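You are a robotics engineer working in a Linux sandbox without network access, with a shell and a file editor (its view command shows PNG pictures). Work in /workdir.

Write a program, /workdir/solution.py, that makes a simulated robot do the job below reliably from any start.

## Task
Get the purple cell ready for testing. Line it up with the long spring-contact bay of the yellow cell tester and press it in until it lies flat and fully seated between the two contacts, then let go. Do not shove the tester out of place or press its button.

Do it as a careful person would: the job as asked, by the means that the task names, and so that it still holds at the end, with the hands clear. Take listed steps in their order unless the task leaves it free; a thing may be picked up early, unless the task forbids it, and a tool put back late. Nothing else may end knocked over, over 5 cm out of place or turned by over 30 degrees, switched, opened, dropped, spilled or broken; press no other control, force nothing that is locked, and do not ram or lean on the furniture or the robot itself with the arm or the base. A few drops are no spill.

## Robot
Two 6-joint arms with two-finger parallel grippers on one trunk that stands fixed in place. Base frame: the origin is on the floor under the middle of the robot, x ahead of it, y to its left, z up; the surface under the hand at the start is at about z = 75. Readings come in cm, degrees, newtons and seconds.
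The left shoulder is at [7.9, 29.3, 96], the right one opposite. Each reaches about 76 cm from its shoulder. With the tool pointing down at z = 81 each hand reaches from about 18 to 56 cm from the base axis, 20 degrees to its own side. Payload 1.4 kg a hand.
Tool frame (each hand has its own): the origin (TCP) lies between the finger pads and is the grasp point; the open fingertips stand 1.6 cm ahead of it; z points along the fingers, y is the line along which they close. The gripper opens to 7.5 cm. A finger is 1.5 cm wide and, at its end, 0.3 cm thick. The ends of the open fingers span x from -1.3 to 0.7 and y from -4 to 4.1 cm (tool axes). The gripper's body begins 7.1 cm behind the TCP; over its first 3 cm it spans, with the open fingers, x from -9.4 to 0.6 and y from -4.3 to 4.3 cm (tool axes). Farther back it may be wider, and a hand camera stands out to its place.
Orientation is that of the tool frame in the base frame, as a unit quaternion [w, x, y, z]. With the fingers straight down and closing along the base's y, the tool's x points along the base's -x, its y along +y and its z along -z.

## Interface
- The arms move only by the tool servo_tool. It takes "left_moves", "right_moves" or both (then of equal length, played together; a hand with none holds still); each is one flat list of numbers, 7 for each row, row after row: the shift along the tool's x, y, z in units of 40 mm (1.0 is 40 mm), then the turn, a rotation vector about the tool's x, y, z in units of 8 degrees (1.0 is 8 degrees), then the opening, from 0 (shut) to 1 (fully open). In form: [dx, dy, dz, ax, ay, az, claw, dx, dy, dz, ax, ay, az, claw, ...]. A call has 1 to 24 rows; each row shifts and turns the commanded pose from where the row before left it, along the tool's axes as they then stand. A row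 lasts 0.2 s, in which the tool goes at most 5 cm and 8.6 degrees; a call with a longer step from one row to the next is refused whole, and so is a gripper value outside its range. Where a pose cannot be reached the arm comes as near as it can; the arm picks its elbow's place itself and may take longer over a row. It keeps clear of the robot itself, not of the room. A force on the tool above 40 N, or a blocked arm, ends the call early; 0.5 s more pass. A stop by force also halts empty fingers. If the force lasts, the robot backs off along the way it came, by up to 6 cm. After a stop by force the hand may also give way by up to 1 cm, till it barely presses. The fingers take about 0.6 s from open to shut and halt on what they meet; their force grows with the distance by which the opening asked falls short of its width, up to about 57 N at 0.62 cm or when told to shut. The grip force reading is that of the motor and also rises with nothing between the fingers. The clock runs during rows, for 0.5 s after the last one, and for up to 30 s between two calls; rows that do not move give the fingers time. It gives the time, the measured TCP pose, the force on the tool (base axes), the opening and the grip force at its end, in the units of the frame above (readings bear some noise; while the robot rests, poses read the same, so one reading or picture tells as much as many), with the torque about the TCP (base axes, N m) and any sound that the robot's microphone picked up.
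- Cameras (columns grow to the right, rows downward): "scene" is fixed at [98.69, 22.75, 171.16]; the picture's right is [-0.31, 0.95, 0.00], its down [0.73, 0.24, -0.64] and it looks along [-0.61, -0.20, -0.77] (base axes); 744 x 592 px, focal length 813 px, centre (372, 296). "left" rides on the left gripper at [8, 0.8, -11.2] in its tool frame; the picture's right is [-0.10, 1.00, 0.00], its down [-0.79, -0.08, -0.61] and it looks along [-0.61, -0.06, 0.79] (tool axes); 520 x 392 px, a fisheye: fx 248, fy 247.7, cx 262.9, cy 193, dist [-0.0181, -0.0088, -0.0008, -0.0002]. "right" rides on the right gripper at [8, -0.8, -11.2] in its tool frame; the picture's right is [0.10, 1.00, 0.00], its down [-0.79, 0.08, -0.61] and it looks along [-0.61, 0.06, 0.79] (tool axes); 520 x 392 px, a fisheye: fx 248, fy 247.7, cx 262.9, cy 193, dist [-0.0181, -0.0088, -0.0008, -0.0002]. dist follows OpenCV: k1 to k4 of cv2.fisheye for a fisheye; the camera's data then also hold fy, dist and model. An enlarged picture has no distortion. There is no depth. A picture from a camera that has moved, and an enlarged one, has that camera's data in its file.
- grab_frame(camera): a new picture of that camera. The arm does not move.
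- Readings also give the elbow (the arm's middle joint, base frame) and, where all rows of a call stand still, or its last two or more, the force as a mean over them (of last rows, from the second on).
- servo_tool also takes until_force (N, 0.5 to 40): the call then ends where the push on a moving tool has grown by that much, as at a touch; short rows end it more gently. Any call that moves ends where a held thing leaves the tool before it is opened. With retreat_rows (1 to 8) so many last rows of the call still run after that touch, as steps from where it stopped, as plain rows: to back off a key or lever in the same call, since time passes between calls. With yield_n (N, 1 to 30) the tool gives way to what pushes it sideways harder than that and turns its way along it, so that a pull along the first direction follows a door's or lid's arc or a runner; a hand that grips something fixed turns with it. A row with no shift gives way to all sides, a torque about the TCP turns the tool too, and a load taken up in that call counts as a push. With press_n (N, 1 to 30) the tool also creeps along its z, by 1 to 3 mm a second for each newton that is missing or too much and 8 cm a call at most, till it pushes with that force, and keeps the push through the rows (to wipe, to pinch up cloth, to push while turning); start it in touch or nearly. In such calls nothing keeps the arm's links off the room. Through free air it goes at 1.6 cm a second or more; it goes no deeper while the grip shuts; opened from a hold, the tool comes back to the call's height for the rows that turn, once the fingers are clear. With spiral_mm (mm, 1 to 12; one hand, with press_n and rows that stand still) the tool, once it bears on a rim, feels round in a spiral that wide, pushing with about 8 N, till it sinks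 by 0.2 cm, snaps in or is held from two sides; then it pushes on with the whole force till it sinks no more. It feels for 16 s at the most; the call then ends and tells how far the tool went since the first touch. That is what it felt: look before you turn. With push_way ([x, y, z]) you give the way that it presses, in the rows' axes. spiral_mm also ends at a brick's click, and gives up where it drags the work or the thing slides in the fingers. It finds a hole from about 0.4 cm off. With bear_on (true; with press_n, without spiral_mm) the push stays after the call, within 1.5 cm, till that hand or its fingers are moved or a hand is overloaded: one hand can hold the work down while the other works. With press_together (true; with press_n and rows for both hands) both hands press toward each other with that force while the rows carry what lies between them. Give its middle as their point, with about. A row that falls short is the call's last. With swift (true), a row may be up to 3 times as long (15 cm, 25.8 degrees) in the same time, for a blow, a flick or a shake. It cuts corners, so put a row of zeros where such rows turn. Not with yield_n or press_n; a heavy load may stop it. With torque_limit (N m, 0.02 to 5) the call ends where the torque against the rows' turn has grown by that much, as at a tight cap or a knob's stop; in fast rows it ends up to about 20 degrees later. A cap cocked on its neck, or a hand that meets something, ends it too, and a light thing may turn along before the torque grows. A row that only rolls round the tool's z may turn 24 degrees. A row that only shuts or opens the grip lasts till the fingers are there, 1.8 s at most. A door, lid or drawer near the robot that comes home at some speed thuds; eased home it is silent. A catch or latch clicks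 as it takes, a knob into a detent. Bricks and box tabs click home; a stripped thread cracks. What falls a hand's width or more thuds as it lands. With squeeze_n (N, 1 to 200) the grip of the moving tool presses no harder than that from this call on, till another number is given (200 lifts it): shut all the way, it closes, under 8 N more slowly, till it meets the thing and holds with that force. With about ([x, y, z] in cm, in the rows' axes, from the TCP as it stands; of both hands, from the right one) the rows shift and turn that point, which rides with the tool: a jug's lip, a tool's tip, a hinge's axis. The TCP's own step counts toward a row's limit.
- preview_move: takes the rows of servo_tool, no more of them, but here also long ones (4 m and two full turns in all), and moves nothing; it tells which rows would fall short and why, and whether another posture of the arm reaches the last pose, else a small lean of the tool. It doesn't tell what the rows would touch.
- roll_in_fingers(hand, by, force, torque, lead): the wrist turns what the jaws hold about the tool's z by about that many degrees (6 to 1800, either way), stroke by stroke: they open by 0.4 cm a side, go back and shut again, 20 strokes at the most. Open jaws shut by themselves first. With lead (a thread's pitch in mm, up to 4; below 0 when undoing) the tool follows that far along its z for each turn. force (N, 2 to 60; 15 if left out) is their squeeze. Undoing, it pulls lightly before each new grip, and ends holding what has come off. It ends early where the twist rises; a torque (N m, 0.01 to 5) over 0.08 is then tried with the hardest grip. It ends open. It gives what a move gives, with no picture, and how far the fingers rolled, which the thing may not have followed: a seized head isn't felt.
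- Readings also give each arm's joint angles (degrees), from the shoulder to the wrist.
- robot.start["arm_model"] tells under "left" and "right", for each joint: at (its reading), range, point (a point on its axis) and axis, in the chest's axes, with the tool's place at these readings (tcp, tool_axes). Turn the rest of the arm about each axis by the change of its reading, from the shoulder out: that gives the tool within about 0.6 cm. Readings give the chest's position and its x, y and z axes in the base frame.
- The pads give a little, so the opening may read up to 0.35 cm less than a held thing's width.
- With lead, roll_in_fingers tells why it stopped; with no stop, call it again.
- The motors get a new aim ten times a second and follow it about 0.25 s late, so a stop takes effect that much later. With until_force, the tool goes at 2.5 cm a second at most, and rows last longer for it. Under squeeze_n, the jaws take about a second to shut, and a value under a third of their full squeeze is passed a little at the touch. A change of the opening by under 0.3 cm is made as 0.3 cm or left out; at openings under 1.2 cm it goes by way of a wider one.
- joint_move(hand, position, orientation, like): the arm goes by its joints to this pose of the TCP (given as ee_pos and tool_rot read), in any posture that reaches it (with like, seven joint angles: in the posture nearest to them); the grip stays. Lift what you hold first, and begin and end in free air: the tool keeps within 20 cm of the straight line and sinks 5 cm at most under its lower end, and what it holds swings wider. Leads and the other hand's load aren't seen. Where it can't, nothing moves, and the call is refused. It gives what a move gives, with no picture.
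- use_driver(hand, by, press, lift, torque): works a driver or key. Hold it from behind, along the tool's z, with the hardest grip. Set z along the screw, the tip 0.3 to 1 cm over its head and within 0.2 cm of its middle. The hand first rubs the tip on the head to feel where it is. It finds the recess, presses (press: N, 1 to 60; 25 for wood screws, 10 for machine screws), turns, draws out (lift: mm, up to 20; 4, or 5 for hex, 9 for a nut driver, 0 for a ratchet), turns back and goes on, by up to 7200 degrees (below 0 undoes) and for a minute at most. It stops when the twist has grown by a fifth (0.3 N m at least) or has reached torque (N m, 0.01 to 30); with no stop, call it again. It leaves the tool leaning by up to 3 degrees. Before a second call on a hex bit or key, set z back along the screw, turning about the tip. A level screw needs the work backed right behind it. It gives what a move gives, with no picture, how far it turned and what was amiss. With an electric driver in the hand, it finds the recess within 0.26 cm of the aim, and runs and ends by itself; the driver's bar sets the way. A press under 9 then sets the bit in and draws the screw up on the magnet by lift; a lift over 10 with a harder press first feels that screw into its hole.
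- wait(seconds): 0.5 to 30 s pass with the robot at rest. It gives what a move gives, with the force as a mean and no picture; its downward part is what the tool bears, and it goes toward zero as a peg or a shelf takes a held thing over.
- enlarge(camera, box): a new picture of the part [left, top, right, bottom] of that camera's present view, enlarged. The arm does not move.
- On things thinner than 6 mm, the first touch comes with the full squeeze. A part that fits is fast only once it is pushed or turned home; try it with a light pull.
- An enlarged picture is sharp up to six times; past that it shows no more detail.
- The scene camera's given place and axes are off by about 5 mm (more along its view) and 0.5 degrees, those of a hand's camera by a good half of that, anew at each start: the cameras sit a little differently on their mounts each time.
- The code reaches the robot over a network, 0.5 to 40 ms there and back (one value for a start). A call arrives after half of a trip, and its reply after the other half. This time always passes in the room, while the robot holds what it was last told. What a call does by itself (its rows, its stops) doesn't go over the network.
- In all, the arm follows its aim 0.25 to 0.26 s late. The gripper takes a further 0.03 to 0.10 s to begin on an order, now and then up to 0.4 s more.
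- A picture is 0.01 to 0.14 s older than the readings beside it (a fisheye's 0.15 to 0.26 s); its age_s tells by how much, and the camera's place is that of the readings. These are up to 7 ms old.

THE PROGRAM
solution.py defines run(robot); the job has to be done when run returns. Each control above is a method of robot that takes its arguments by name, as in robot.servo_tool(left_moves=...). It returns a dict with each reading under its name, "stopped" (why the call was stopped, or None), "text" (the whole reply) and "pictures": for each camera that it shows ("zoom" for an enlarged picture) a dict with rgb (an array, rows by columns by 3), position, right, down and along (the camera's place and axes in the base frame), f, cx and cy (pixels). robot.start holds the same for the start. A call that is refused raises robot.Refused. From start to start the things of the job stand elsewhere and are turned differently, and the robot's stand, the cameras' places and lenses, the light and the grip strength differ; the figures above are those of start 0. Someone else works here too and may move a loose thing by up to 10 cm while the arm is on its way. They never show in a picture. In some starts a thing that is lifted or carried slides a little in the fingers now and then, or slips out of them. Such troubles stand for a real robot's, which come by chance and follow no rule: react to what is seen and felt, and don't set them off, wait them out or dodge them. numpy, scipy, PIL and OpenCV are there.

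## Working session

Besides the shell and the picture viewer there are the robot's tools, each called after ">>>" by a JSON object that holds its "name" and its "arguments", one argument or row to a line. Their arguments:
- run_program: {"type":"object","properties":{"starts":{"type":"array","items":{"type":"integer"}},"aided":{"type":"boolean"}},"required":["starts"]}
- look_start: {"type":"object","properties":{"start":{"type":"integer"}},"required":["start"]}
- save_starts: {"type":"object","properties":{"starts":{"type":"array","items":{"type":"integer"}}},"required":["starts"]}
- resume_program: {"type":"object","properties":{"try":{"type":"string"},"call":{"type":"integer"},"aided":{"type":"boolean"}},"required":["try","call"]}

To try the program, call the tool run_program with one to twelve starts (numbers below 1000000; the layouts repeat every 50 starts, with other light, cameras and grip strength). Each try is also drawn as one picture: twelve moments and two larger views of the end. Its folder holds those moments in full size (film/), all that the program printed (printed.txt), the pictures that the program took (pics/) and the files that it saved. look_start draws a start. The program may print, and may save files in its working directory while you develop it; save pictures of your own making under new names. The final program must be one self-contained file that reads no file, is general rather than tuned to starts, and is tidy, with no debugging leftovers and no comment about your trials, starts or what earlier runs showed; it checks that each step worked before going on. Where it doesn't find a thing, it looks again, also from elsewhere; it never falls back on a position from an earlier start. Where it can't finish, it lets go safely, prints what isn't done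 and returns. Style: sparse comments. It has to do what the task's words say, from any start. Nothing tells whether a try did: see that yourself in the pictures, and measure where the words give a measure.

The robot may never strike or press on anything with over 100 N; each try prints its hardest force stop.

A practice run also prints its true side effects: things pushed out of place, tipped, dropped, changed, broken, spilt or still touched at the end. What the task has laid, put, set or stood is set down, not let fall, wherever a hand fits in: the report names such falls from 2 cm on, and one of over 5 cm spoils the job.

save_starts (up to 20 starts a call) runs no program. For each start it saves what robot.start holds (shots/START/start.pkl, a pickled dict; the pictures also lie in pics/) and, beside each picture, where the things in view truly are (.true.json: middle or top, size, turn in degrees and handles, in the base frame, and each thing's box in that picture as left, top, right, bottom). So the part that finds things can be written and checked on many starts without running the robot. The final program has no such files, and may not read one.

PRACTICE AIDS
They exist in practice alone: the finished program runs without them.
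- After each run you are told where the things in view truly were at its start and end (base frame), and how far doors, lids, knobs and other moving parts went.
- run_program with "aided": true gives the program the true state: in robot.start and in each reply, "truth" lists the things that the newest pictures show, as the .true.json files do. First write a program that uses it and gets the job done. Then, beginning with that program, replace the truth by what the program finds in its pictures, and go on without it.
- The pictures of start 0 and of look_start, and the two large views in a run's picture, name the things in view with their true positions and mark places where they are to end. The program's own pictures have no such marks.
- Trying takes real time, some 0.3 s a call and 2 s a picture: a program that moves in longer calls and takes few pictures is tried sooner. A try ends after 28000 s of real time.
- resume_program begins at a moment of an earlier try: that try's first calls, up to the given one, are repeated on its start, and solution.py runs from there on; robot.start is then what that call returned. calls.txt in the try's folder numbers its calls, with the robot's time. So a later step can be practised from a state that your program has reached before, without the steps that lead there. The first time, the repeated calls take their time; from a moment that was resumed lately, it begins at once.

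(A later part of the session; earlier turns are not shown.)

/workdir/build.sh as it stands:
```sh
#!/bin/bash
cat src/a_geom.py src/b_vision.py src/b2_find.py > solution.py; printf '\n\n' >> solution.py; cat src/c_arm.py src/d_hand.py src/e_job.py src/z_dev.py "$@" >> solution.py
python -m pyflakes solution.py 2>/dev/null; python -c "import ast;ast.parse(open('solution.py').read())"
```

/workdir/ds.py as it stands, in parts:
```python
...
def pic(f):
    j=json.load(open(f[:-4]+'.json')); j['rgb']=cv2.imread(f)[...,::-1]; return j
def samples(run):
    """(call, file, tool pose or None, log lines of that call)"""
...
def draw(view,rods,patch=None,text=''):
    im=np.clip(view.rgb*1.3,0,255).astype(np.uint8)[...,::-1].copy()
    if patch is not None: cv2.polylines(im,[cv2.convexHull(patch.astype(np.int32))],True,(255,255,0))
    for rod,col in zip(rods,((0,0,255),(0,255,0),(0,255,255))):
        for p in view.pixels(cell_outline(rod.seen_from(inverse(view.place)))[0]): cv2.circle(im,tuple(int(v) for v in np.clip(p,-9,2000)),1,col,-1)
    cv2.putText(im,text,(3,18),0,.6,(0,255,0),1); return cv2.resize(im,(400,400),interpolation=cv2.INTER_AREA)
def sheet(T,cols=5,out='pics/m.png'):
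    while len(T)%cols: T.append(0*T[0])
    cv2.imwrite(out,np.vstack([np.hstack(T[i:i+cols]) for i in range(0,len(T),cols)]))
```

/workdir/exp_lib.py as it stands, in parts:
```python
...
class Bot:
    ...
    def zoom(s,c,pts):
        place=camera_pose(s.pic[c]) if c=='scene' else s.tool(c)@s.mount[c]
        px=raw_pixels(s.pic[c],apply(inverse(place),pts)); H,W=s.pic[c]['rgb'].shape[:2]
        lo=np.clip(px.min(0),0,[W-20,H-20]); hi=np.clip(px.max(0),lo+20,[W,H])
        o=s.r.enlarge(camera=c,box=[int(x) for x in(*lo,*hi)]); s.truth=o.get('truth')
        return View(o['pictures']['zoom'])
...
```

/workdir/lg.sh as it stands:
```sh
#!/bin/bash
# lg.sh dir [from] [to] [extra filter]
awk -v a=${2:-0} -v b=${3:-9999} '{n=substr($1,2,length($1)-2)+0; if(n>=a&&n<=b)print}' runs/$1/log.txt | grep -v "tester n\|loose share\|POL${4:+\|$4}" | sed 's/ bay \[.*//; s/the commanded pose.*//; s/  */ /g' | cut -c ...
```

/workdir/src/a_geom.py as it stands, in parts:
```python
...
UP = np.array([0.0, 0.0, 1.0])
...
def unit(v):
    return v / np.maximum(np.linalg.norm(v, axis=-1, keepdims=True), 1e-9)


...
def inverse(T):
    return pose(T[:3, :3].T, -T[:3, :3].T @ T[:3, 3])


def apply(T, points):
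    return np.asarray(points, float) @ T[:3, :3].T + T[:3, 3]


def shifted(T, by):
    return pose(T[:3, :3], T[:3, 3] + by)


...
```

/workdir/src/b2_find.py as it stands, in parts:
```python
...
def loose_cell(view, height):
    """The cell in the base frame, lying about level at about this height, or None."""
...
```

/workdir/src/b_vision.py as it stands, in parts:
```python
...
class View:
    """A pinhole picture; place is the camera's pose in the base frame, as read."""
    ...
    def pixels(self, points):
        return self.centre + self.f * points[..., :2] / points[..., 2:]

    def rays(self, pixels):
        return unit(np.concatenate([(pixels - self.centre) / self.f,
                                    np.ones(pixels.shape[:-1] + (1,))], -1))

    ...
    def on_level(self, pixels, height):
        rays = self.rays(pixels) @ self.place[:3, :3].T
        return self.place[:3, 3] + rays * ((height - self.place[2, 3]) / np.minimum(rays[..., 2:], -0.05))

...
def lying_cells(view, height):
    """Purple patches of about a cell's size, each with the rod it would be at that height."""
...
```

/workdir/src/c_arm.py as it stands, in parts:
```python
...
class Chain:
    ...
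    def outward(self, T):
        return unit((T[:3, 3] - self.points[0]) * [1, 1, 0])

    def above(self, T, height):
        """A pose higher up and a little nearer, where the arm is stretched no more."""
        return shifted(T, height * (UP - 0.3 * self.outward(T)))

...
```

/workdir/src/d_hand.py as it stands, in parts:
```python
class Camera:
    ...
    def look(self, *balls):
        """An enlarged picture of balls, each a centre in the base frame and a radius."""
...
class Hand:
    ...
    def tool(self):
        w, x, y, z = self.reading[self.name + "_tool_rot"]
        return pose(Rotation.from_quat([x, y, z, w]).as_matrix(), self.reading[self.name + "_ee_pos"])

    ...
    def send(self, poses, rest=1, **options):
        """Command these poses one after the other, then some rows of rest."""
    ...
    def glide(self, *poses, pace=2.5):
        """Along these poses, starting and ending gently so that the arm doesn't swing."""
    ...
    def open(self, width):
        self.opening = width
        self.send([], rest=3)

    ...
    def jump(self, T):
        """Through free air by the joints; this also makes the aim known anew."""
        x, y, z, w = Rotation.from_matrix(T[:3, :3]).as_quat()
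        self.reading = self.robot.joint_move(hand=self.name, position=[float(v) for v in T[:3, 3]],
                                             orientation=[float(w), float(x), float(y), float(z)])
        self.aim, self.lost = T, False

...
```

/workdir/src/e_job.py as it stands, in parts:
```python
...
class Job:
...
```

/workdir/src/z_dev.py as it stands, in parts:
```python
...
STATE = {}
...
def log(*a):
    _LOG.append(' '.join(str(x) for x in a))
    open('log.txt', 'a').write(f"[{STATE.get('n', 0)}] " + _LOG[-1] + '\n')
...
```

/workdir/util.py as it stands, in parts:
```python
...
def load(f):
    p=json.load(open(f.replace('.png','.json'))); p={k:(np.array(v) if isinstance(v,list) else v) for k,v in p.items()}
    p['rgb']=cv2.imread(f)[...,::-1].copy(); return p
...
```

>>> {"name": "run_program", "arguments": {
  "starts": [27,36,23,10],
  "aided": true
}}

```text
start 27: the program ran to its end; ended at 84 s after 67 calls; force stops 12, the hardest at 40 N; side effects: none; picture: runs/020_start27/film.png
truly, at the start (base frame, cm): lithium cell middle [41.6, -14.8, 75.7], turned 146.0 degrees; tester bay top [55.9, 0.6, 76.2], turned 45.0 degrees; right pad reverse key middle [45.5, -29.2, 77.5], slid to -0.0 (shut 0.0, open 0.2); right pad outer key middle [45.7, -31.1, 77.5], slid to -0.0 (shut 0.0, open 0.2); right pad inner key middle [47.3, -29.2, 77.5], slid to -0.0 (shut 0.0, open 0.2); right pad forward key middle [47.6, -31.0, 77.5], slid to -0.0 (shut 0.0, open 0.2); remote control lid middle [48.1, -26.9, 77.0], turned to -0.0 degrees (shut 0.0, open 125.0); lithium cell middle [46.5, -25.7, 75.9], turned -129.0 degrees; left pad reverse key middle [49.7, -24.1, 77.5], slid to -0.0 (shut 0.0, open 0.2); left pad inner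 key middle [49.7, -26.0, 77.5], slid to -0.0 (shut 0.0, open 0.2); remote control middle [48.2, -27.1, 76.0], turned -129.0 degrees; left pad forward key middle [51.7, -25.8, 77.5], slid to -0.0 (shut 0.0, open 0.2); left pad outer key middle [51.6, -23.9, 77.5], slid to -0.0 (shut 0.0, open 0.2); near small motor flag middle [46.6, -34.9, 75.8], turned to -0.0 degrees (shut 0.0, open 360.0); near small motor middle [47.0, -35.2, 75.8], turned 53.0 degrees; near gear motor middle [46.0, -37.0, 75.5], turned 71.0 degrees
truly, at the end (base frame, cm): lithium cell middle [31.9, -17.0, 75.7], turned -134.0 degrees; tester bay top [55.9, 0.6, 76.2], turned 45.0 degrees; lithium cell middle [46.5, -25.7, 75.9], turned -129.0 degrees; left pad reverse key middle [49.7, -24.1, 77.5], slid to -0.0 (shut 0.0, open 0.2); remote control lid middle [48.1, -26.9, 77.0], turned to -0.0 degrees (shut 0.0, open 125.0); right pad reverse key middle [45.5, -29.2, 77.5], slid to -0.0 (shut 0.0, open 0.2); left pad inner key middle [49.7, -26.0, 77.5], slid to -0.0 (shut 0.0, open 0.2); remote control middle [48.2, -27.1, 76.0], turned -129.0 degrees; left pad outer key middle [51.6, -23.9, 77.5], slid to -0.0 (shut 0.0, open 0.2); right pad inner key middle [47.3, -29.2, 77.5], slid to -0.0 (shut 0.0, open 0.2); left pad forward key middle [51.7, -25.8, 77.5], slid to -0.0 (shut 0.0, open 0.2); right pad outer key middle [45.7, -31.1, 77.5], slid to -0.0 (shut 0.0, open 0.2); right pad forward key middle [47.6, -31.0, 77.5], slid to -0.0 (shut 0.0, open 0.2); near small motor flag middle [46.6, -34.9, 75.8], turned to -0.0 degrees (shut 0.0, open 360.0); near small motor middle [47.0, -35.2, 75.8], turned 53.0 degrees; near gear motor middle [46.0, -37.0, 75.5], turned 71.0 degrees
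truly, parts that move: right pad reverse key slides from 0 (shut) to 2 (open) mm: -0 at the start, -0 to -0 on the way, -0 at the end; right pad outer key slides from 0 (shut) to 2 (open) mm: -0 at the start, -0 to -0 on the way, -0 at the end; right pad inner key slides from 0 (shut) to 2 (open) mm: -0 at the start, -0 to -0 on the way, -0 at the end; right pad forward key slides from 0 (shut) to 2 (open) mm: -0 at the start, -0 to -0 on the way, -0 at the end; remote control lid turns from 0 (shut) to 125 (open) degrees: -0 at the start, -0 to -0 on the way, -0 at the end; left pad reverse key slides from 0 (shut) to 2 (open) mm: -0 at the start, -0 to -0 on the way, -0 at the end; left pad inner key slides from 0 (shut) to 2 (open) mm: -0 at the start, -0 to -0 on the way, -0 at the end; left pad forward key slides from 0 (shut) to 2 (open) mm: -0 at the start, -0 to -0 on the way, -0 at the end
row 2 (left hand): the force on the tool passed its limit at 40 N (the readings are from after the stop); the commanded pose is now the measured one)
TROUBLE the left arm did not finish a move (stopped in row 7 (left hand): the force on the tool passed its limit at 40 N (the readings are from after the stop); the commanded pose is now the measured one)
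TROUBLE the left arm did not finish a move (stopped in row 4 (left hand): the force on the tool passed its limit at 40 N (the readings are from after the stop); the commanded pose is now the measured one)
TROUBLE the left arm did not finish a move (stopped in row 4 (left hand): the force on the tool passed its limit at 40 N (the readings are from after the stop); the commanded pose is now the measured one)
TROUBLE the left arm did not finish a move (stopped in row 4 (left hand): the force on the tool passed its limit at 40 N (the readings are from after the stop); the commanded pose is now the measured one)
TROUBLE the left arm did not finish a move (stopped in row 3 (left hand): the force on the tool passed its limit at 40 N (the readings are from after the stop); the commanded pose is now the measured one)
TROUBLE the left arm did not finish a move (stopped in row 3 (left hand): the force on the tool passed its limit at 40 N (the readings are from after the stop); the commanded pose is now the measured one)
TROUBLE the left arm did not finish a move (stopped in row 4 (left hand): the force on the tool passed its limit at 40 N (the readings are from after the stop); the commanded pose is now the measured one)
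TROUBLE the left arm did not finish a move (stopped in row 4 (left hand): the force on the tool passed its limit at 40 N (the readings are from after the stop); the commanded pose is now the measured one)
TROUBLE the left arm did not finish a move (stopped in row 4 (left hand): the force on the tool passed its limit at 40 N (the readings are from after the stop); the commanded pose is now the measured one)
TROUBLE the left arm did not finish a move (stopped in row 4 (left hand): the force on the tool passed its limit at 40 N (the readings are from after the stop); the commanded pose is now the measured one)
Not done: the cell is not seated, because the left arm did not finish a move (stopped in row 4 (left hand): the force on the tool passed its limit at 40 N (the readings are from after the stop); the commanded pose is now the measured one).
TRUE [-29.42   4.53   0.7 ] yaw -134.0 bay [55.9, 0.6] 45.0

start 36: the program ran to its end; ended at 194 s after 151 calls; force stops 0; side effects: none; picture: runs/020_start36/film.png
truly, at the start (base frame, cm): lithium cell middle [43.8, -13.2, 75.7], turned -38.0 degrees; tester bay top [55.9, 0.6, 76.2], turned 45.0 degrees; right pad reverse key middle [45.5, -29.2, 77.5], slid to -0.0 (shut 0.0, open 0.2); lithium cell middle [46.5, -25.7, 75.9], turned -129.0 degrees; left pad reverse key middle [49.7, -24.1, 77.5], slid to -0.0 (shut 0.0, open 0.2); remote control lid middle [48.1, -26.9, 77.0], turned to -0.0 degrees (shut 0.0, open 125.0); right pad outer key middle [45.7, -31.1, 77.5], slid to -0.0 (shut 0.0, open 0.2); left pad inner key middle [49.7, -26.0, 77.5], slid to -0.0 (shut 0.0, open 0.2); right pad forward key middle [47.6, -31.0, 77.5], slid to -0.0 (shut 0.0, open 0.2); left pad outer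 key middle [51.6, -23.9, 77.5], slid to -0.0 (shut 0.0, open 0.2); remote control middle [48.2, -27.1, 76.0], turned -129.0 degrees; left pad forward key middle [51.7, -25.8, 77.5], slid to -0.0 (shut 0.0, open 0.2); near small motor middle [47.0, -35.2, 75.8], turned 53.0 degrees; near gear motor middle [46.0, -37.0, 75.5], turned 71.0 degrees; far small motor middle [54.5, -33.9, 75.8], turned 49.0 degrees; far gear motor middle [54.0, -35.9, 75.5], turned 41.0 degrees
truly, at the end (base frame, cm): lithium cell middle [56.0, 0.5, 76.9], turned 44.0 degrees; tester bay top [56.0, 0.5, 76.2], turned 44.0 degrees; test button middle [55.7, 3.7, 76.5], slid to -0.0 (shut 0.0, open 0.2); cell tester middle [54.2, 2.4, 76.2], turned 44.0 degrees; craft stick offcut middle [69.1, 1.9, 75.1], turned -35.0 degrees; craft stick middle [65.4, -11.0, 75.1], turned -132.0 degrees; craft stick middle [67.8, -9.5, 75.1], turned -125.0 degrees; craft stick middle [71.1, -5.2, 75.1], turned -127.0 degrees; craft stick middle [70.2, -8.1, 75.1], turned -132.0 degrees; lithium cell middle [29.0, -45.3, 76.1], turned -134.0 degrees; cell tray middle [30.8, -47.0, 75.7], turned -135.0 degrees; spare motor middle [19.4, -49.2, 75.8], turned -75.0 degrees; cardboard plate middle [80.6, 2.8, 75.1], turned -131.0 degrees; near gear motor middle [46.0, -37.0, 75.5], turned 71.0 degrees; solder coil middle [21.2, -55.2, 75.4], turned -135.0 degrees; near small motor middle [47.0, -35.2, 75.8], turned 53.0 degrees
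truly, parts that move: right pad reverse key slides from 0 (shut) to 2 (open) mm: -0 at the start, -0 to -0 on the way, -0 at the end; left pad reverse key slides from 0 (shut) to 2 (open) mm: -0 at the start, -0 to -0 on the way, -0 at the end; remote control lid turns from 0 (shut) to 125 (open) degrees: -0 at the start, -0 to -0 on the way, -0 at the end; right pad outer key slides from 0 (shut) to 2 (open) mm: -0 at the start, -0 to -0 on the way, -0 at the end; left pad inner key slides from 0 (shut) to 2 (open) mm: -0 at the start, -0 to -0 on the way, -0 at the end; right pad forward key slides from 0 (shut) to 2 (open) mm: -0 at the start, -0 to -0 on the way, -0 at the end; left pad outer key slides from 0 (shut) to 2 (open) mm: -0 at the start, -0 to -0 on the way, -0 at the end; left pad forward key slides from 0 (shut) to 2 (open) mm: -0 at the start, -0 to -0 on the way, -0 at the end
TROUBLE the cell does not lie between the contacts
TROUBLE the left arm did not finish a move (stopped in row 16 (left hand): the arm was blocked (hand on something outside); the commanded pose is now the measured one)
The cell is seated in the tester.
TRUE [0.  0.  1.9] yaw 44.0 bay [56.0, 0.5] 44.0

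start 23: the program ran to its end; ended at 171 s after 139 calls; force stops 0; side effects: none; picture: runs/020_start23/film.png
truly, at the start (base frame, cm): lithium cell middle [43.8, -13.6, 75.7], turned -124.0 degrees; tester bay top [59.5, 4.2, 76.2], turned 45.0 degrees; right pad reverse key middle [49.0, -25.7, 77.5], slid to -0.0 (shut 0.0, open 0.2); lithium cell middle [50.0, -22.1, 75.9], turned -129.0 degrees; right pad outer key middle [49.2, -27.5, 77.5], slid to -0.0 (shut 0.0, open 0.2); remote control lid middle [51.6, -23.4, 77.0], turned to -0.0 degrees (shut 0.0, open 125.0); left pad reverse key middle [53.2, -20.6, 77.5], slid to -0.0 (shut 0.0, open 0.2); left pad inner key middle [53.3, -22.4, 77.5], slid to -0.0 (shut 0.0, open 0.2); right pad forward key middle [51.1, -27.5, 77.5], slid to -0.0 (shut 0.0, open 0.2); remote control middle [51.7, -23.5, 76.0], turned -129.0 degrees; left pad outer key middle [55.2, -20.4, 77.5], slid to -0.0 (shut 0.0, open 0.2); left pad forward key middle [55.2, -22.3, 77.5], slid to -0.0 (shut 0.0, open 0.2); near small motor middle [50.5, -31.7, 75.8], turned 53.0 degrees; near gear motor middle [49.6, -33.5, 75.5], turned 71.0 degrees; lithium cell middle [32.6, -41.8, 76.1], turned -134.0 degrees; far small motor middle [58.1, -30.3, 75.8], turned 49.0 degrees
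truly, at the end (base frame, cm): lithium cell middle [59.4, 4.2, 76.9], turned 45.0 degrees; tester bay top [59.4, 4.2, 76.2], turned 45.0 degrees; test button middle [59.1, 7.3, 76.5], slid to -0.0 (shut 0.0, open 0.2); cell tester middle [57.6, 6.0, 76.2], turned 45.0 degrees; craft stick offcut middle [72.6, 5.4, 75.1], turned -35.0 degrees; craft stick middle [68.9, -7.4, 75.1], turned -132.0 degrees; craft stick middle [71.3, -6.0, 75.1], turned -125.0 degrees; craft stick middle [74.7, -1.7, 75.1], turned -127.0 degrees; craft stick middle [73.8, -4.6, 75.1], turned -132.0 degrees; lithium cell middle [32.6, -41.8, 76.1], turned -134.0 degrees; spare motor middle [22.9, -45.6, 75.8], turned -75.0 degrees; cell tray middle [34.3, -43.5, 75.7], turned -135.0 degrees; solder coil middle [24.7, -51.6, 75.4], turned -135.0 degrees; cardboard plate middle [84.1, 6.4, 75.1], turned -131.0 degrees; left pad forward key middle [55.2, -22.3, 77.5], slid to -0.0 (shut 0.0, open 0.2); spare motor middle [16.2, -53.0, 75.8], turned -155.0 degrees
truly, parts that move: right pad reverse key slides from 0 (shut) to 2 (open) mm: -0 at the start, -0 to -0 on the way, -0 at the end; right pad outer key slides from 0 (shut) to 2 (open) mm: -0 at the start, -0 to -0 on the way, -0 at the end; remote control lid turns from 0 (shut) to 125 (open) degrees: -0 at the start, -0 to -0 on the way, -0 at the end; left pad reverse key slides from 0 (shut) to 2 (open) mm: -0 at the start, -0 to -0 on the way, -0 at the end; left pad inner key slides from 0 (shut) to 2 (open) mm: -0 at the start, -0 to -0 on the way, -0 at the end; right pad forward key slides from 0 (shut) to 2 (open) mm: -0 at the start, -0 to -0 on the way, -0 at the end; left pad outer key slides from 0 (shut) to 2 (open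) mm: -0 at the start, -0 to -0 on the way, -0 at the end; left pad forward key slides from 0 (shut) to 2 (open) mm: -0 at the start, -0 to -0 on the way, -0 at the end
TROUBLE the left arm did not finish a move (stopped in row 8 (left hand): the held thing left the tool; the commanded pose is now the measured one)
The cell is seated in the tester.
TRUE [0.  0.  1.9] yaw 45.0 bay [59.4, 4.2] 45.0

start 10: the program ran to its end; ended at 259 s after 259 calls; force stops 0; side effects: none; picture: runs/020_start10/film.png
truly, at the start (base frame, cm): lithium cell middle [36.5, -2.7, 75.7], turned -56.0 degrees; tester bay top [45.3, 4.2, 76.2], turned 45.0 degrees; test button middle [45.0, 7.4, 76.5], slid to -0.0 (shut 0.0, open 0.2); cell tester middle [43.5, 6.0, 76.2], turned 45.0 degrees; left pad reverse key middle [39.1, -20.5, 77.5], slid to -0.0 (shut 0.0, open 0.2); lithium cell middle [35.9, -22.1, 75.9], turned -129.0 degrees; left pad inner key middle [39.1, -22.4, 77.5], slid to -0.0 (shut 0.0, open 0.2); left pad outer key middle [41.0, -20.4, 77.5], slid to -0.0 (shut 0.0, open 0.2); right pad reverse key middle [34.9, -25.7, 77.5], slid to -0.0 (shut 0.0, open 0.2); remote control lid middle [37.5, -23.4, 77.0], turned to -0.0 degrees (shut 0.0, open 125.0); right pad inner key middle [36.7, -25.7, 77.5], slid to -0.0 (shut 0.0, open 0.2); left pad forward key middle [41.1, -22.3, 77.5], slid to -0.0 (shut 0.0, open 0.2); remote control middle [37.6, -23.5, 76.0], turned -129.0 degrees; right pad outer key middle [35.1, -27.5, 77.5], slid to -0.0 (shut 0.0, open 0.2); right pad forward key middle [36.9, -27.5, 77.5], slid to -0.0 (shut 0.0, open 0.2); near small motor flag middle [36.0, -31.3, 75.8], turned to -0.0 degrees (shut 0.0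, open 360.0)
truly, at the end (base frame, cm): lithium cell middle [45.5, 4.0, 76.9], turned 45.0 degrees; tester bay top [45.5, 4.0, 76.2], turned 46.0 degrees; test button middle [45.1, 7.2, 76.5], slid to -0.0 (shut 0.0, open 0.2); cell tester middle [43.7, 5.8, 76.2], turned 46.0 degrees; craft stick offcut middle [58.5, 5.5, 75.1], turned -35.0 degrees; craft stick middle [54.8, -7.4, 75.1], turned -132.0 degrees; craft stick middle [60.5, -1.7, 75.1], turned -127.0 degrees; right pad outer key middle [35.1, -27.5, 77.5], slid to -0.0 (shut 0.0, open 0.2); lithium cell middle [18.4, -41.8, 76.1], turned -134.0 degrees; near gear motor flag middle [33.3, -32.7, 75.5], turned to 0.0 degrees (shut 0.0, open 360.0); right pad reverse key middle [34.9, -25.7, 77.5], slid to -0.0 (shut 0.0, open 0.2); near gear motor middle [35.4, -33.5, 75.5], turned 71.0 degrees; right pad forward key middle [36.9, -27.5, 77.5], slid to -0.0 (shut 0.0, open 0.2); cell tray middle [20.2, -43.5, 75.7], turned -135.0 degrees; near small motor flag middle [36.0, -31.3, 75.8], turned to -0.0 degrees (shut 0.0, open 360.0); near small motor middle [36.4, -31.6, 75.8], turned 53.0 degrees
truly, parts that move: test button slides from 0 (shut) to 2 (open) mm: -0 at the start, -0 to -0 on the way, -0 at the end; left pad reverse key slides from 0 (shut) to 2 (open) mm: -0 at the start, -0 to -0 on the way, -0 at the end; left pad inner key slides from 0 (shut) to 2 (open) mm: -0 at the start, -0 to -0 on the way, -0 at the end; left pad outer key slides from 0 (shut) to 2 (open) mm: -0 at the start, -0 to -0 on the way, -0 at the end; right pad reverse key slides from 0 (shut) to 2 (open) mm: -0 at the start, -0 to -0 on the way, -0 at the end; remote control lid turns from 0 (shut) to 125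 (open) degrees: -0 at the start, -0 to -0 on the way, -0 at the end; right pad inner key slides from 0 (shut) to 2 (open) mm: -0 at the start, -0 to -0 on the way, -0 at the end; left pad forward key slides from 0 (shut) to 2 (open) mm: -0 at the start, -0 to -0 on the way, -0 at the end
TROUBLE the cell does not lie between the contacts
TROUBLE the cell does not lie between the contacts
TROUBLE the cell does not lie between the contacts
The cell is seated in the tester.
TRUE [0.  0.  1.9] yaw 45.0 bay [45.5, 4.0] 46.0
```

```bash
cd /workdir; ./lg.sh 020_start27 0 50 | cut -c1-150| head -50; sed -n 1,45p runs/020_start27/calls.txt | cut -c1-100 | tr '\n' ';'
```

```text
[2] tester [55.22 0.47 75. ] [0.71 0.71 0. ]
[3] cell [ 41.31 -14.67 76.77] [-0.84 0.54 -0.02] 2.9
[6] plan right 1 0 0 (array([ 34.6 , -11.25, 75.7 ]), array([-0.71, -0.71, 0. ]))
[9] cell [ 41.69 -14.6 75.49] [-0.81 0.58 -0.06] 3.4
[11] cell [ 41.57 -14.57 75.83] [-0.82 0.57 -0.01] 5.2
[14] cell [ 41.57 -14.6 75.83] [-0.82 0.57 0.01] 6.6
[16] down [0.02 0.02 0.41] [ 0.23 0.77 0.17 -0.42 0.36 -0.03] 1.0
[17] down [ 0.12 0.05 -0.02] [ 0.25 0.88 -0.07 0.15 0.45 -0.01] 1.5
[18] down [ 0.04 -0.04 -0.2 ] [ 0.36 1.09 0.12 -0.26 0.55 0.11] 3.0
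[19] down [ 0.05 -0.02 -0.23] [ 0.4 1.63 0.15 -0.63 0.5 0.15] 5.4
[20] down [ 0.07 -0.02 -0.25] [ 0.48 1.87 0.69 -1.54 0.57 0.23] 7.5
[22] shut 1.3 [ 0.12 -0.05 -0.18] TRUE [-20.86 -0.78 0.7 ] yaw 146.0
[23] held [-0.25 0.12 0.81] [ 1. 0.01 -0. ] 0.6 1.3
[27] held [-0.33 0.11 0.94] [1. 0.01 0.01] 0.53 1.3
[27] carry 1.0 0 0.5529638155791317 TRUE [-20.72 -0.49 4.9 ] yaw 146.0
[30] held [-0.27 0.03 0.7 ] [ 1. 0. -0.02] 0.57 1.3
[32] down [-0.15 -0.06 1.58] [ 0.02 0.62 0.04 -0.24 -0.24 -0.26] 0.8
[33] down [-0.17 -0.12 1.03] [-0.06 0.35 -0.03 -0.43 0.1 -0.08] 0.7
[34] down [-0.02 -0.05 0.53] [-0.03 0.54 -0.2 -0.2 0.19 0.04] 1.7
[35] down [0.04 0.04 0.35] [-0.03 0.92 -0.13 -0.44 0.23 0.05] 3.3
[36] down [0.07 0.01 0.32] [-0.02 1.44 0. -0.92 -0.3 -0.05] 4.7
[37] down [0.07 0.04 0.3 ] [-0.13 2.03 0.06 -1.29 -0.56 -0.16] 6.7
[45] tester [55.22 0.47 75. ] [ 0.71 0.71 -0. ]
[46] cell [ 34.57 -11.21 76.71] [-0.7 -0.71 0. ] 7.2
[46] plan left 1 0 0 None
[50] cell [ 33.77 -14.92 77.57] [-0.69 -0.72 0.08] 7.4
1 0.0 s enlarge;2 0.1 s enlarge;3 0.4 s enlarge;4 2.1 s joint_move;5 3.1 s joint_move;6 3.2 s enlarge;7 6.2 s servo_tool;8 9.8 s servo_tool;9 9.8 s enlarge;10 12.6 s servo_tool;11 12.7 s enlarge;12 14.1 s servo_tool;13 14.8 s servo_tool;14 14.8 s enlarge;15 16.1 s servo_tool;16 17.0 s servo_tool;17 17.9 s servo_tool;18 18.9 s servo_tool;19 19.8 s servo_tool;20 20.7 s servo_tool;21 22.1 s servo_tool;22 24.4 s servo_tool;23 24.4 s enlarge;24 25.9 s servo_tool;25 28.2 s servo_tool;26 28.9 s servo_tool;27 29.0 s enlarge;28 32.0 s servo_tool;29 35.6 s servo_tool;30 35.6 s enlarge;31 37.6 s servo_tool;32 38.5 s servo_tool;33 39.5 s servo_tool;34 40.6 s servo_tool;35 41.5 s servo_tool;36 42.5 s servo_tool;37 43.4 s servo_tool;38 44.5 s servo_tool;39 45.9 s servo_tool;40 47.2 s servo_tool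;41 48.5 s servo_tool;42 49.9 s servo_tool;43 52.8 s servo_tool;44 52.8 s enlarge;45 52.9 s enlarge;
```

View /workdir/runs/020_start27/film.png

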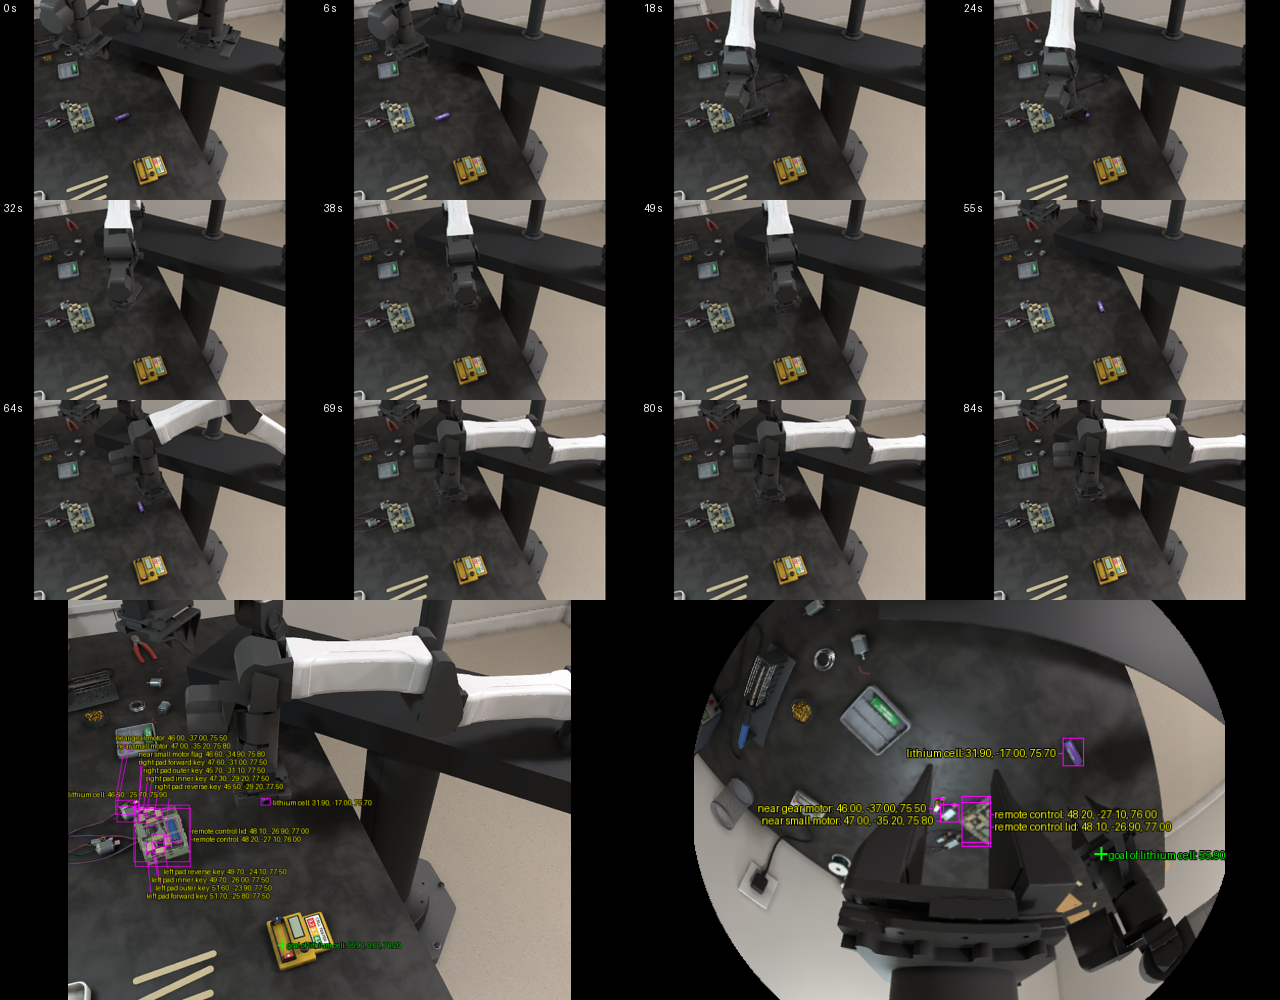

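```bash
cd /workdir; ./lg.sh 020_start27 47 70 "STOPPED" | cut -c1-150| head -12; sed -n 46,58p runs/020_start27/calls.txt | cut -c1-200; grep -n "" runs/020_start27/printed.txt | head -3 | cut -c1-200; ls runs/020_start27 runs/020_start27/pics | tail -12
```

```text
[50] cell [ 33.77 -14.92 77.57] [-0.69 -0.72 0.08] 7.4
[54] cell [ 31.94 -22.23 79.73] [-0.68 -0.73 0.05] 1.9
[54] plan left 1 12 8 None
[56] TROUBLE the left arm did not finish a move (stopped in row 2 (left hand): the force on the tool passed its limit at 40 N (the readings are from a
[57] TROUBLE the left arm did not finish a move (stopped in row 7 (left hand): the force on the tool passed its limit at 40 N (the readings are from a
[58] TROUBLE the left arm did not finish a move (stopped in row 4 (left hand): the force on the tool passed its limit at 40 N (the readings are from a
[59] TROUBLE the left arm did not finish a move (stopped in row 4 (left hand): the force on the tool passed its limit at 40 N (the readings are from a
[60] TROUBLE the left arm did not finish a move (stopped in row 4 (left hand): the force on the tool passed its limit at 40 N (the readings are from a
[61] TROUBLE the left arm did not finish a move (stopped in row 3 (left hand): the force on the tool passed its limit at 40 N (the readings are from a
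[62] TROUBLE the left arm did not finish a move (stopped in row 3 (left hand): the force on the tool passed its limit at 40 N (the readings are from a
[63] TROUBLE the left arm did not finish a move (stopped in row 4 (left hand): the force on the tool passed its limit at 40 N (the readings are from a
[64] TROUBLE the left arm did not finish a move (stopped in row 4 (left hand): the force on the tool passed its limit at 40 N (the readings are from a
46 53.1 s enlarge
47 54.6 s joint_move
48 59.0 s servo_tool
49 63.9 s servo_tool
50 63.9 s enlarge
51 66.8 s servo_tool
52 66.8 s enlarge
53 66.9 s enlarge
54 66.9 s enlarge
55 69.4 s servo_tool
56 70.3 s servo_tool
57 72.1 s servo_tool
58 73.3 s servo_tool
1:TROUBLE the left arm did not finish a move (stopped in row 2 (left hand): the force on the tool passed its limit at 40 N (the readings are from after the stop); the commanded pose is now the measure
2:TROUBLE the left arm did not finish a move (stopped in row 7 (left hand): the force on the tool passed its limit at 40 N (the readings are from after the stop); the commanded pose is now the measure
3:TROUBLE the left arm did not finish a move (stopped in row 4 (left hand): the force on the tool passed its limit at 40 N (the readings are from after the stop); the commanded pose is now the measure
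053_zoom.json
053_zoom.png
054_zoom.json
054_zoom.png
060_zoom.json
060_zoom.png
062_zoom.json
062_zoom.png
063_zoom.json
063_zoom.png
064_zoom.json
064_zoom.png
```

```bash
cd /workdir; cat > /tmp/a.py <<'E'
exec(open('/workdir/ds.py').read())
T=[]
for c,f,ls in samples('runs/020_start27'):
    if c>=50:
        v=View(pic(f)); print(c,v.place[:3,3],v.place[:3,2],v.f, json.load(open(f[:-4]+'.true.json'))['things'][0] if os.path.exists(f[:-4]+'.true.json') else '')
        r=loose_cell(v,75.7); print(r and (r.middle,r.axis), [(len(p),g.middle) for p,g in lying_cells(v,75.7)])
        T.append(draw(v,[r] if r else [],text=str(c)))
sheet(T,4)
E
python /tmp/a.py; grep "^\[5[0-4]\]" runs/020_start27/log.txt | cut -c1-100
```

```text
50 [ 26.33 -15.25  95.35] [ 0.48  0.38 -0.79] 667.3 
(array([ 33.77, -14.92,  77.57]), array([ 0.69,  0.72, -0.08])) [(8275, array([ 34.65, -14.81,  75.7 ]))]
52 [ 28.38 -21.38  93.11] [ 0.52  0.32 -0.79] 916.2 
None []
53 [ 28.38 -21.37  93.09] [ 0.52  0.32 -0.79] 174.5 
(array([ 32.01, -22.28,  79.65]), array([ 0.69,  0.71, -0.09])) [(1547, array([ 33.15, -22.41,  75.7 ]))]
54 [ 28.38 -21.36  93.08] [ 0.52  0.32 -0.79] 493.7 
(array([ 31.94, -22.23,  79.73]), array([ 0.68,  0.73, -0.05])) [(12357, array([ 33.11, -22.38,  75.7 ]))]
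[50]   loose share 0.9
[50]   POL true groove 1.21 text 1.18
[50] cell [ 33.77 -14.92  77.57] [-0.69 -0.72  0.08] 7.4
[54]   loose share 0.9
[54]   POL true groove 1.79 text 0.07
[54] cell [ 31.94 -22.23  79.73] [-0.68 -0.73  0.05] 1.9
[54] plan left 1 12 8 None
```

View /workdir/pics/m.png

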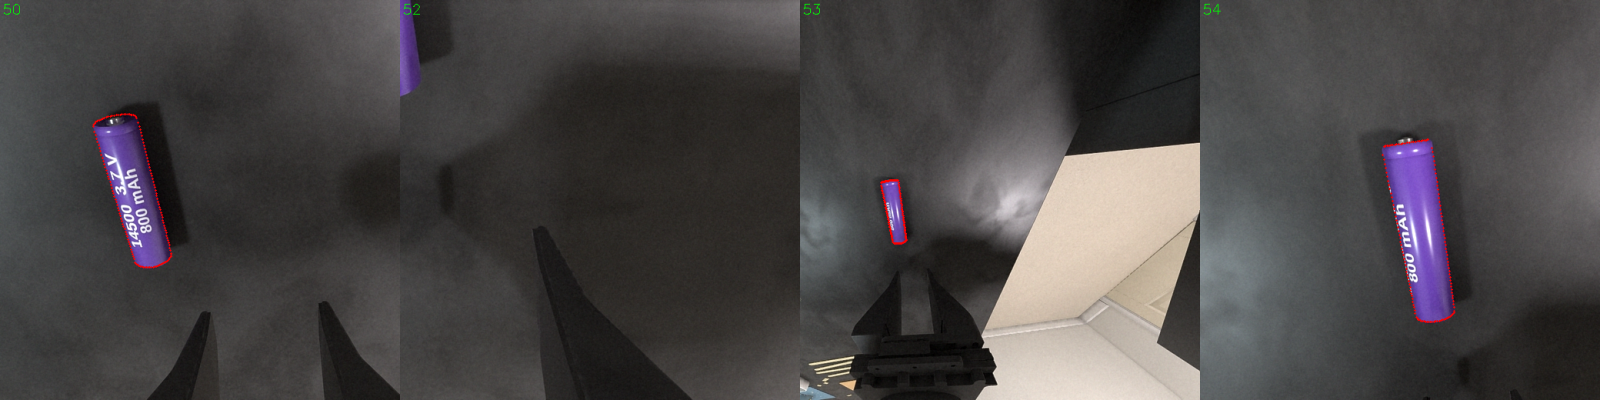

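```bash
cd /workdir; cat > /tmp/x.py <<'E'

def _run(robot):
    j = Job(robot); h = j.hands[0]; h.opening = 3.0
    def st(tag): log(tag, h.tool[:3,3], h.tool[:3,2], np.degrees(h.joints), h.reading['left_ft_force'], STATE.get('cell',{}).get('centre'))
    st('start')
    def see():
        v = h.camera.look((np.array([32,-21,78.]), 9)); r = loose_cell(v, 78); log('  cell', r and r.middle, r and r.axis, 'cam', v.place[:3,3])
    see()
    h.jump(h.chain.above(shifted(h.tool, -4*h.chain.outward(h.tool)), 3)); h.send([], rest=3); st('jumped'); see()
    for k in range(3):
        h.glide(shifted(h.aim, -3*h.chain.outward(h.aim))); st('in'); see()
E
./build.sh /tmp/x.py
```

```text
(no output)
```

>>> {"name": "resume_program", "arguments": {
  "try": "020_start27",
  "call": 56,
  "aided": true
}}

```text
start 27: the program ran to its end; ended at 79 s after 13 calls; force stops 1, the hardest at 40 N; side effects: none; picture: runs/021_start27/film.png
truly, at the start (base frame, cm): lithium cell middle [41.6, -14.8, 75.7], turned 146.0 degrees; tester bay top [55.9, 0.6, 76.2], turned 45.0 degrees; right pad reverse key middle [45.5, -29.2, 77.5], slid to -0.0 (shut 0.0, open 0.2); right pad outer key middle [45.7, -31.1, 77.5], slid to -0.0 (shut 0.0, open 0.2); right pad inner key middle [47.3, -29.2, 77.5], slid to -0.0 (shut 0.0, open 0.2); right pad forward key middle [47.6, -31.0, 77.5], slid to -0.0 (shut 0.0, open 0.2); remote control lid middle [48.1, -26.9, 77.0], turned to -0.0 degrees (shut 0.0, open 125.0); lithium cell middle [46.5, -25.7, 75.9], turned -129.0 degrees; left pad reverse key middle [49.7, -24.1, 77.5], slid to -0.0 (shut 0.0, open 0.2); left pad inner key middle [49.7, -26.0, 77.5], slid to -0.0 (shut 0.0, open 0.2); remote control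 middle [48.2, -27.1, 76.0], turned -129.0 degrees; left pad forward key middle [51.7, -25.8, 77.5], slid to -0.0 (shut 0.0, open 0.2); left pad outer key middle [51.6, -23.9, 77.5], slid to -0.0 (shut 0.0, open 0.2); near small motor flag middle [46.6, -34.9, 75.8], turned to -0.0 degrees (shut 0.0, open 360.0); near small motor middle [47.0, -35.2, 75.8], turned 53.0 degrees; near gear motor middle [46.0, -37.0, 75.5], turned 71.0 degrees
truly, at the end (base frame, cm): lithium cell middle [31.9, -17.0, 75.7], turned -134.0 degrees; tester bay top [55.9, 0.6, 76.2], turned 45.0 degrees; lithium cell middle [29.0, -45.3, 76.1], turned -134.0 degrees; cell tester middle [54.1, 2.5, 76.2], turned 45.0 degrees; cell tray middle [30.8, -47.0, 75.7], turned -135.0 degrees; lithium cell middle [46.5, -25.7, 75.9], turned -129.0 degrees; spare motor middle [19.4, -49.2, 75.8], turned -75.0 degrees; test button middle [55.6, 3.8, 76.5], slid to -0.0 (shut 0.0, open 0.2); left pad reverse key middle [49.7, -24.1, 77.5], slid to -0.0 (shut 0.0, open 0.2); remote control lid middle [48.1, -26.9, 77.0], turned to -0.0 degrees (shut 0.0, open 125.0); left pad outer key middle [51.6, -23.9, 77.5], slid to -0.0 (shut 0.0, open 0.2); left pad inner key middle [49.7, -26.0, 77.5], slid to -0.0 (shut 0.0, open 0.2); right pad reverse key middle [45.5, -29.2, 77.5], slid to -0.0 (shut 0.0, open 0.2); remote control middle [48.2, -27.1, 76.0], turned -129.0 degrees; right pad outer key middle [45.7, -31.1, 77.5], slid to -0.0 (shut 0.0, open 0.2); near gear motor flag middle [43.9, -36.3, 75.5], turned to 0.0 degrees (shut 0.0, open 360.0)
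truly, parts that move: right pad reverse key slides from 0 (shut) to 2 (open) mm: -0 at the start, -0 to -0 on the way, -0 at the end; right pad outer key slides from 0 (shut) to 2 (open) mm: -0 at the start, -0 to -0 on the way, -0 at the end; right pad inner key slides from 0 (shut) to 2 (open) mm: -0 at the start, -0 to -0 on the way, -0 at the end; right pad forward key slides from 0 (shut) to 2 (open) mm: -0 at the start, -0 to -0 on the way, -0 at the end; remote control lid turns from 0 (shut) to 125 (open) degrees: -0 at the start, -0 to -0 on the way, -0 at the end; left pad reverse key slides from 0 (shut) to 2 (open) mm: -0 at the start, -0 to -0 on the way, -0 at the end; left pad inner key slides from 0 (shut) to 2 (open) mm: -0 at the start, -0 to -0 on the way, -0 at the end; left pad forward key slides from 0 (shut) to 2 (open) mm: -0 at the start, -0 to -0 on the way, -0 at the end
TRUE [-29.42   4.53   0.7 ] yaw -134.0 bay [55.9, 0.6] 45.0
```

```bash
cd /workdir; ./lg.sh 021_start27 | head -20
```

```text
[0] start [ 36.76 -19.01 82.21] [ 0.12 -0.16 -0.98] [53.6 70.3 31.8 66.1 90.2 99.7] [7.7, -10.3, -1.8] [31.9, -17.0, 75.7]
[1] cell [ 30.32 -20.11 76.69] [ 0.69 0.72 -0.02] cam [ 29.22 -22.36 93.21]
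[3] jumped [ 34.08 -15.04 84.87] [ 0.12 -0.15 -0.98] [53.5 51.2 62.2 55.2 90.3 99.6] [5.5, -6.8, 0.8] [31.9, -17.0, 75.7]
[4] cell [ 28.62 -17.91 74.5 ] [ 0.69 0.72 -0.07] cam [ 26.65 -18.59 95.84]
[5] in [ 32.28 -12.44 84.73] [ 0.12 -0.15 -0.98] [53.4 43.4 76.5 49. 90.3 99.6] [4.6, -6.4, -0.6] [31.9, -17.0, 75.7]
[6] cell [ 31.02 -20.46 78.58] [ 0.68 0.74 -0.04] cam [ 24.86 -16.06 95.69]
[7] in [30.75 -9.81 84.69] [ 0.12 -0.15 -0.98] [52.9 36.9 87.5 44.6 90.3 99.2] [3.2, -4.1, -0.3] [31.9, -17.0, 75.7]
[8] cell [ 31.09 -20.39 78.93] [ 0.66 0.75 -0.03] cam [ 23.38 -13.49 95.66]
[9] in [29.26 -7.28 84.68] [ 0.12 -0.15 -0.98] [52.5 30.9 97.4 40.7 90.3 98.7] [2.3, -4.0, -0.2] [31.9, -17.0, 75.7]
[10] cell [ 31.09 -20.3 79.35] [ 0.66 0.75 -0.04] cam [ 21.85 -10.95 95.63]
```

```bash
cd /workdir; cat > /tmp/a.py <<'E'
exec(open('/workdir/ds.py').read())
T=[]
for f in sorted(glob.glob('runs/021_start27/pics/*zoom.png'))[-5:]:
    v=View(pic(f)); r=loose_cell(v,77); print(f,v.place[:3,3],v.place[:3,2],v.f,r and (r.middle,np.linalg.norm(r.middle-v.place[:3,3])))
    T.append(draw(v,[r] if r else [],text=f[-12:]))
sheet(T,5)
E
python /tmp/a.py; tail -14 runs/021_start27/calls.txt | tr '\n' ';'
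```

```text
runs/021_start27/pics/072_zoom.png [ 29.22 -22.36  93.21] [ 0.56  0.27 -0.78] 292.0 (array([ 30.32, -20.11,  76.69]), np.float64(16.703265029130826))
runs/021_start27/pics/075_zoom.png [ 26.65 -18.59  95.84] [ 0.56  0.27 -0.78] 374.2 (array([ 28.62, -17.91,  74.5 ]), np.float64(21.44065160886532))
runs/021_start27/pics/077_zoom.png [ 24.86 -16.06  95.69] [ 0.56  0.28 -0.78] 348.2 (array([ 31.02, -20.46,  78.58]), np.float64(18.711652807510134))
runs/021_start27/pics/080_zoom.png [ 23.38 -13.49  95.66] [ 0.56  0.28 -0.78] 241.3 (array([ 31.09, -20.39,  78.93]), np.float64(19.674146848728522))
runs/021_start27/pics/082_zoom.png [ 21.85 -10.95  95.63] [ 0.56  0.28 -0.78] 259.2 (array([ 31.1 , -20.3 ,  79.35]), np.float64(20.92535339734878))
56 70.3 s servo_tool;57 70.3 s grab_frame;58 70.4 s grab_frame;59 70.4 s grab_frame;60 70.4 s enlarge;61 71.7 s joint_move;62 72.8 s servo_tool;63 72.8 s enlarge;64 74.8 s servo_tool;65 74.8 s enlarge;66 76.9 s servo_tool;67 76.9 s enlarge;68 79.0 s servo_tool;69 79.0 s enlarge;
```

View /workdir/pics/m.png

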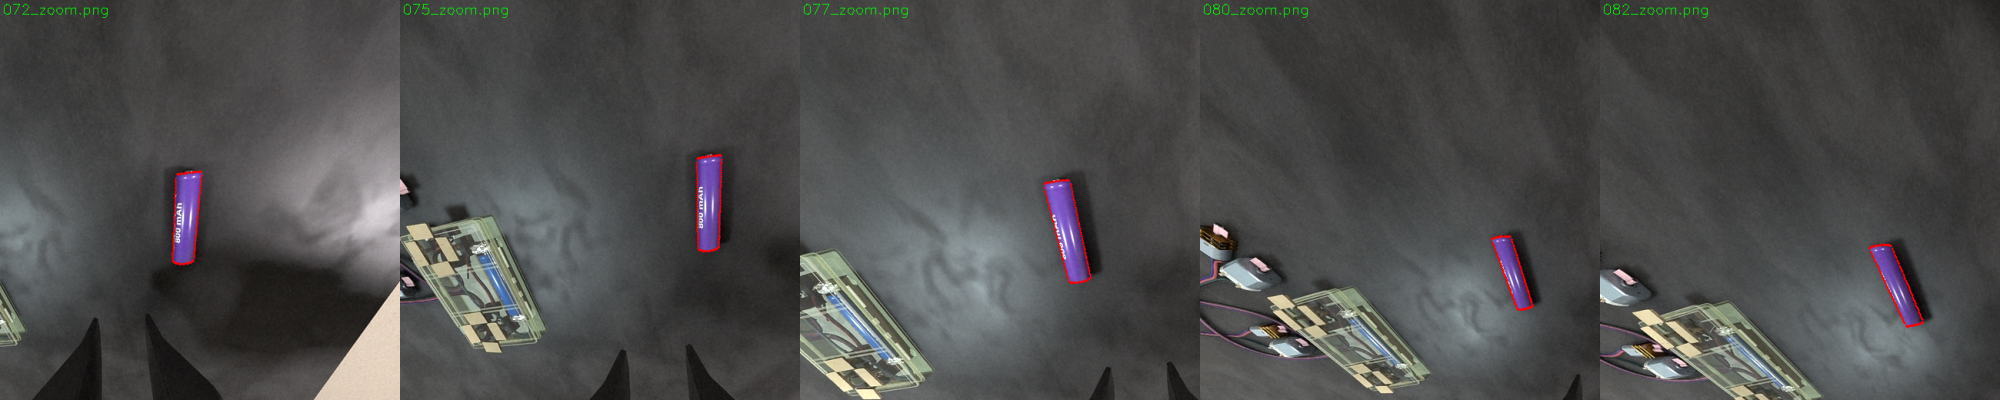

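```bash
cd /workdir; cat > /tmp/a.py <<'E'
exec(open('/workdir/ds.py').read())
F=sorted(glob.glob('runs/021_start27/pics/*zoom.png'))[-4:]
for f,px in zip(F,[(134,368),(101,419),(240,459),(218,465)]):
    v=View(pic(f)); r=loose_cell(v,77); P=v.pixels(apply(inverse(v.place),r.middle))
    a,b=v.rays(np.array([P,px],float))@v.place[:3,:3].T
    print(f[-12:],v.rgb.shape,v.centre,'blue',v.on_level(np.array(px,float),75.9),'purple',v.on_level(P,75.7),'angle',np.degrees(np.arccos(a@b)))
    c=v.place[:3,3]; print('   angle from read place',np.degrees(np.arccos(unit([31.9,-17,75.7]-c)@unit([46.5,-25.7,75.9]-c))), 'dist',np.linalg.norm([31.9,-17,75.7]-c),np.linalg.norm(r.middle-c))
print(json.load(open(F[0][:-4]+'.json')))
E
python /tmp/a.py; ls runs/021_start27/pics | tail -22 | tr '\n' ' '
```

```text
075_zoom.png (520, 520, 3) [329.3 501.7] blue [ 42.47 -26.01  75.9 ] purple [ 28.51 -17.94  75.7 ] angle 37.40804310301614
   angle from read place 35.281108767843385 dist 20.87367241287455 21.44065160886532
077_zoom.png (520, 520, 3) [437.5 520.6] blue [ 51.26 -31.97  75.9 ] purple [ 32.05 -21.2   75.7 ] angle 33.55087651127528
   angle from read place 31.724365846125348 dist 21.21427113996613 18.711652807510134
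080_zoom.png (520, 520, 3) [516.7 516.7] blue [ 56.06 -33.55  75.9 ] purple [ 32.58 -21.72  75.7 ] angle 31.820586060395858
   angle from read place 28.3219657791098 dist 21.98436035003065 19.674146848728522
082_zoom.png (520, 520, 3) [555.2 555.2] blue [ 54.2  -34.93  75.9 ] purple [ 33.17 -22.39  75.7 ] angle 25.851544456739607
   angle from read place 25.03715457259167 dist 23.125957277483664 20.92535339734878
{'position': [26.65, -18.59, 95.84], 'right': [-0.6389, 0.7436, -0.1971], 'down': [0.5266, 0.6095, 0.5927], 'along': [0.5609, 0.2748, -0.781], 'f': 374.2, 'cx': 329.8, 'cy': 502.2, 'age_s': 0.25}
069_left.json 069_left.png 070_right.json 070_right.png 071_scene.json 071_scene.png 072_zoom.json 072_zoom.png 075_zoom.json 075_zoom.png 077_zoom.json 077_zoom.png 080_zoom.json 080_zoom.png 082_zoom.json 082_zoom.png 
```

```bash
cd /workdir; cat > /tmp/x.py <<'E'

def _run(robot):
    j = Job(robot); h = j.hands[0]; h.opening = 3.0
    def see(tag):
        v = h.camera.look((np.array([32,-19,77.]), 8)); r = loose_cell(v, 77); log(tag, r and r.middle, r and r.axis, 'tool', h.tool[:3,3], np.degrees(h.joints))
    def sc(): j.scene.look((h.tool[:3,3] + 8*UP, 17))
    h.jump(h.chain.above(shifted(h.tool, -4*h.chain.outward(h.tool)), 3)); h.send([], rest=3); see('jump')
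    for k in range(2): h.send([], rest=1); see(' wait')
    sc()
    for way in (-3, 3, -3):
        h.glide(shifted(h.aim, way*h.chain.outward(h.aim))); see(f'move {way}')
        for k in range(2): h.send([], rest=1); see(' wait')
        sc()
E
./build.sh /tmp/x.py
```

```text
(no output)
```

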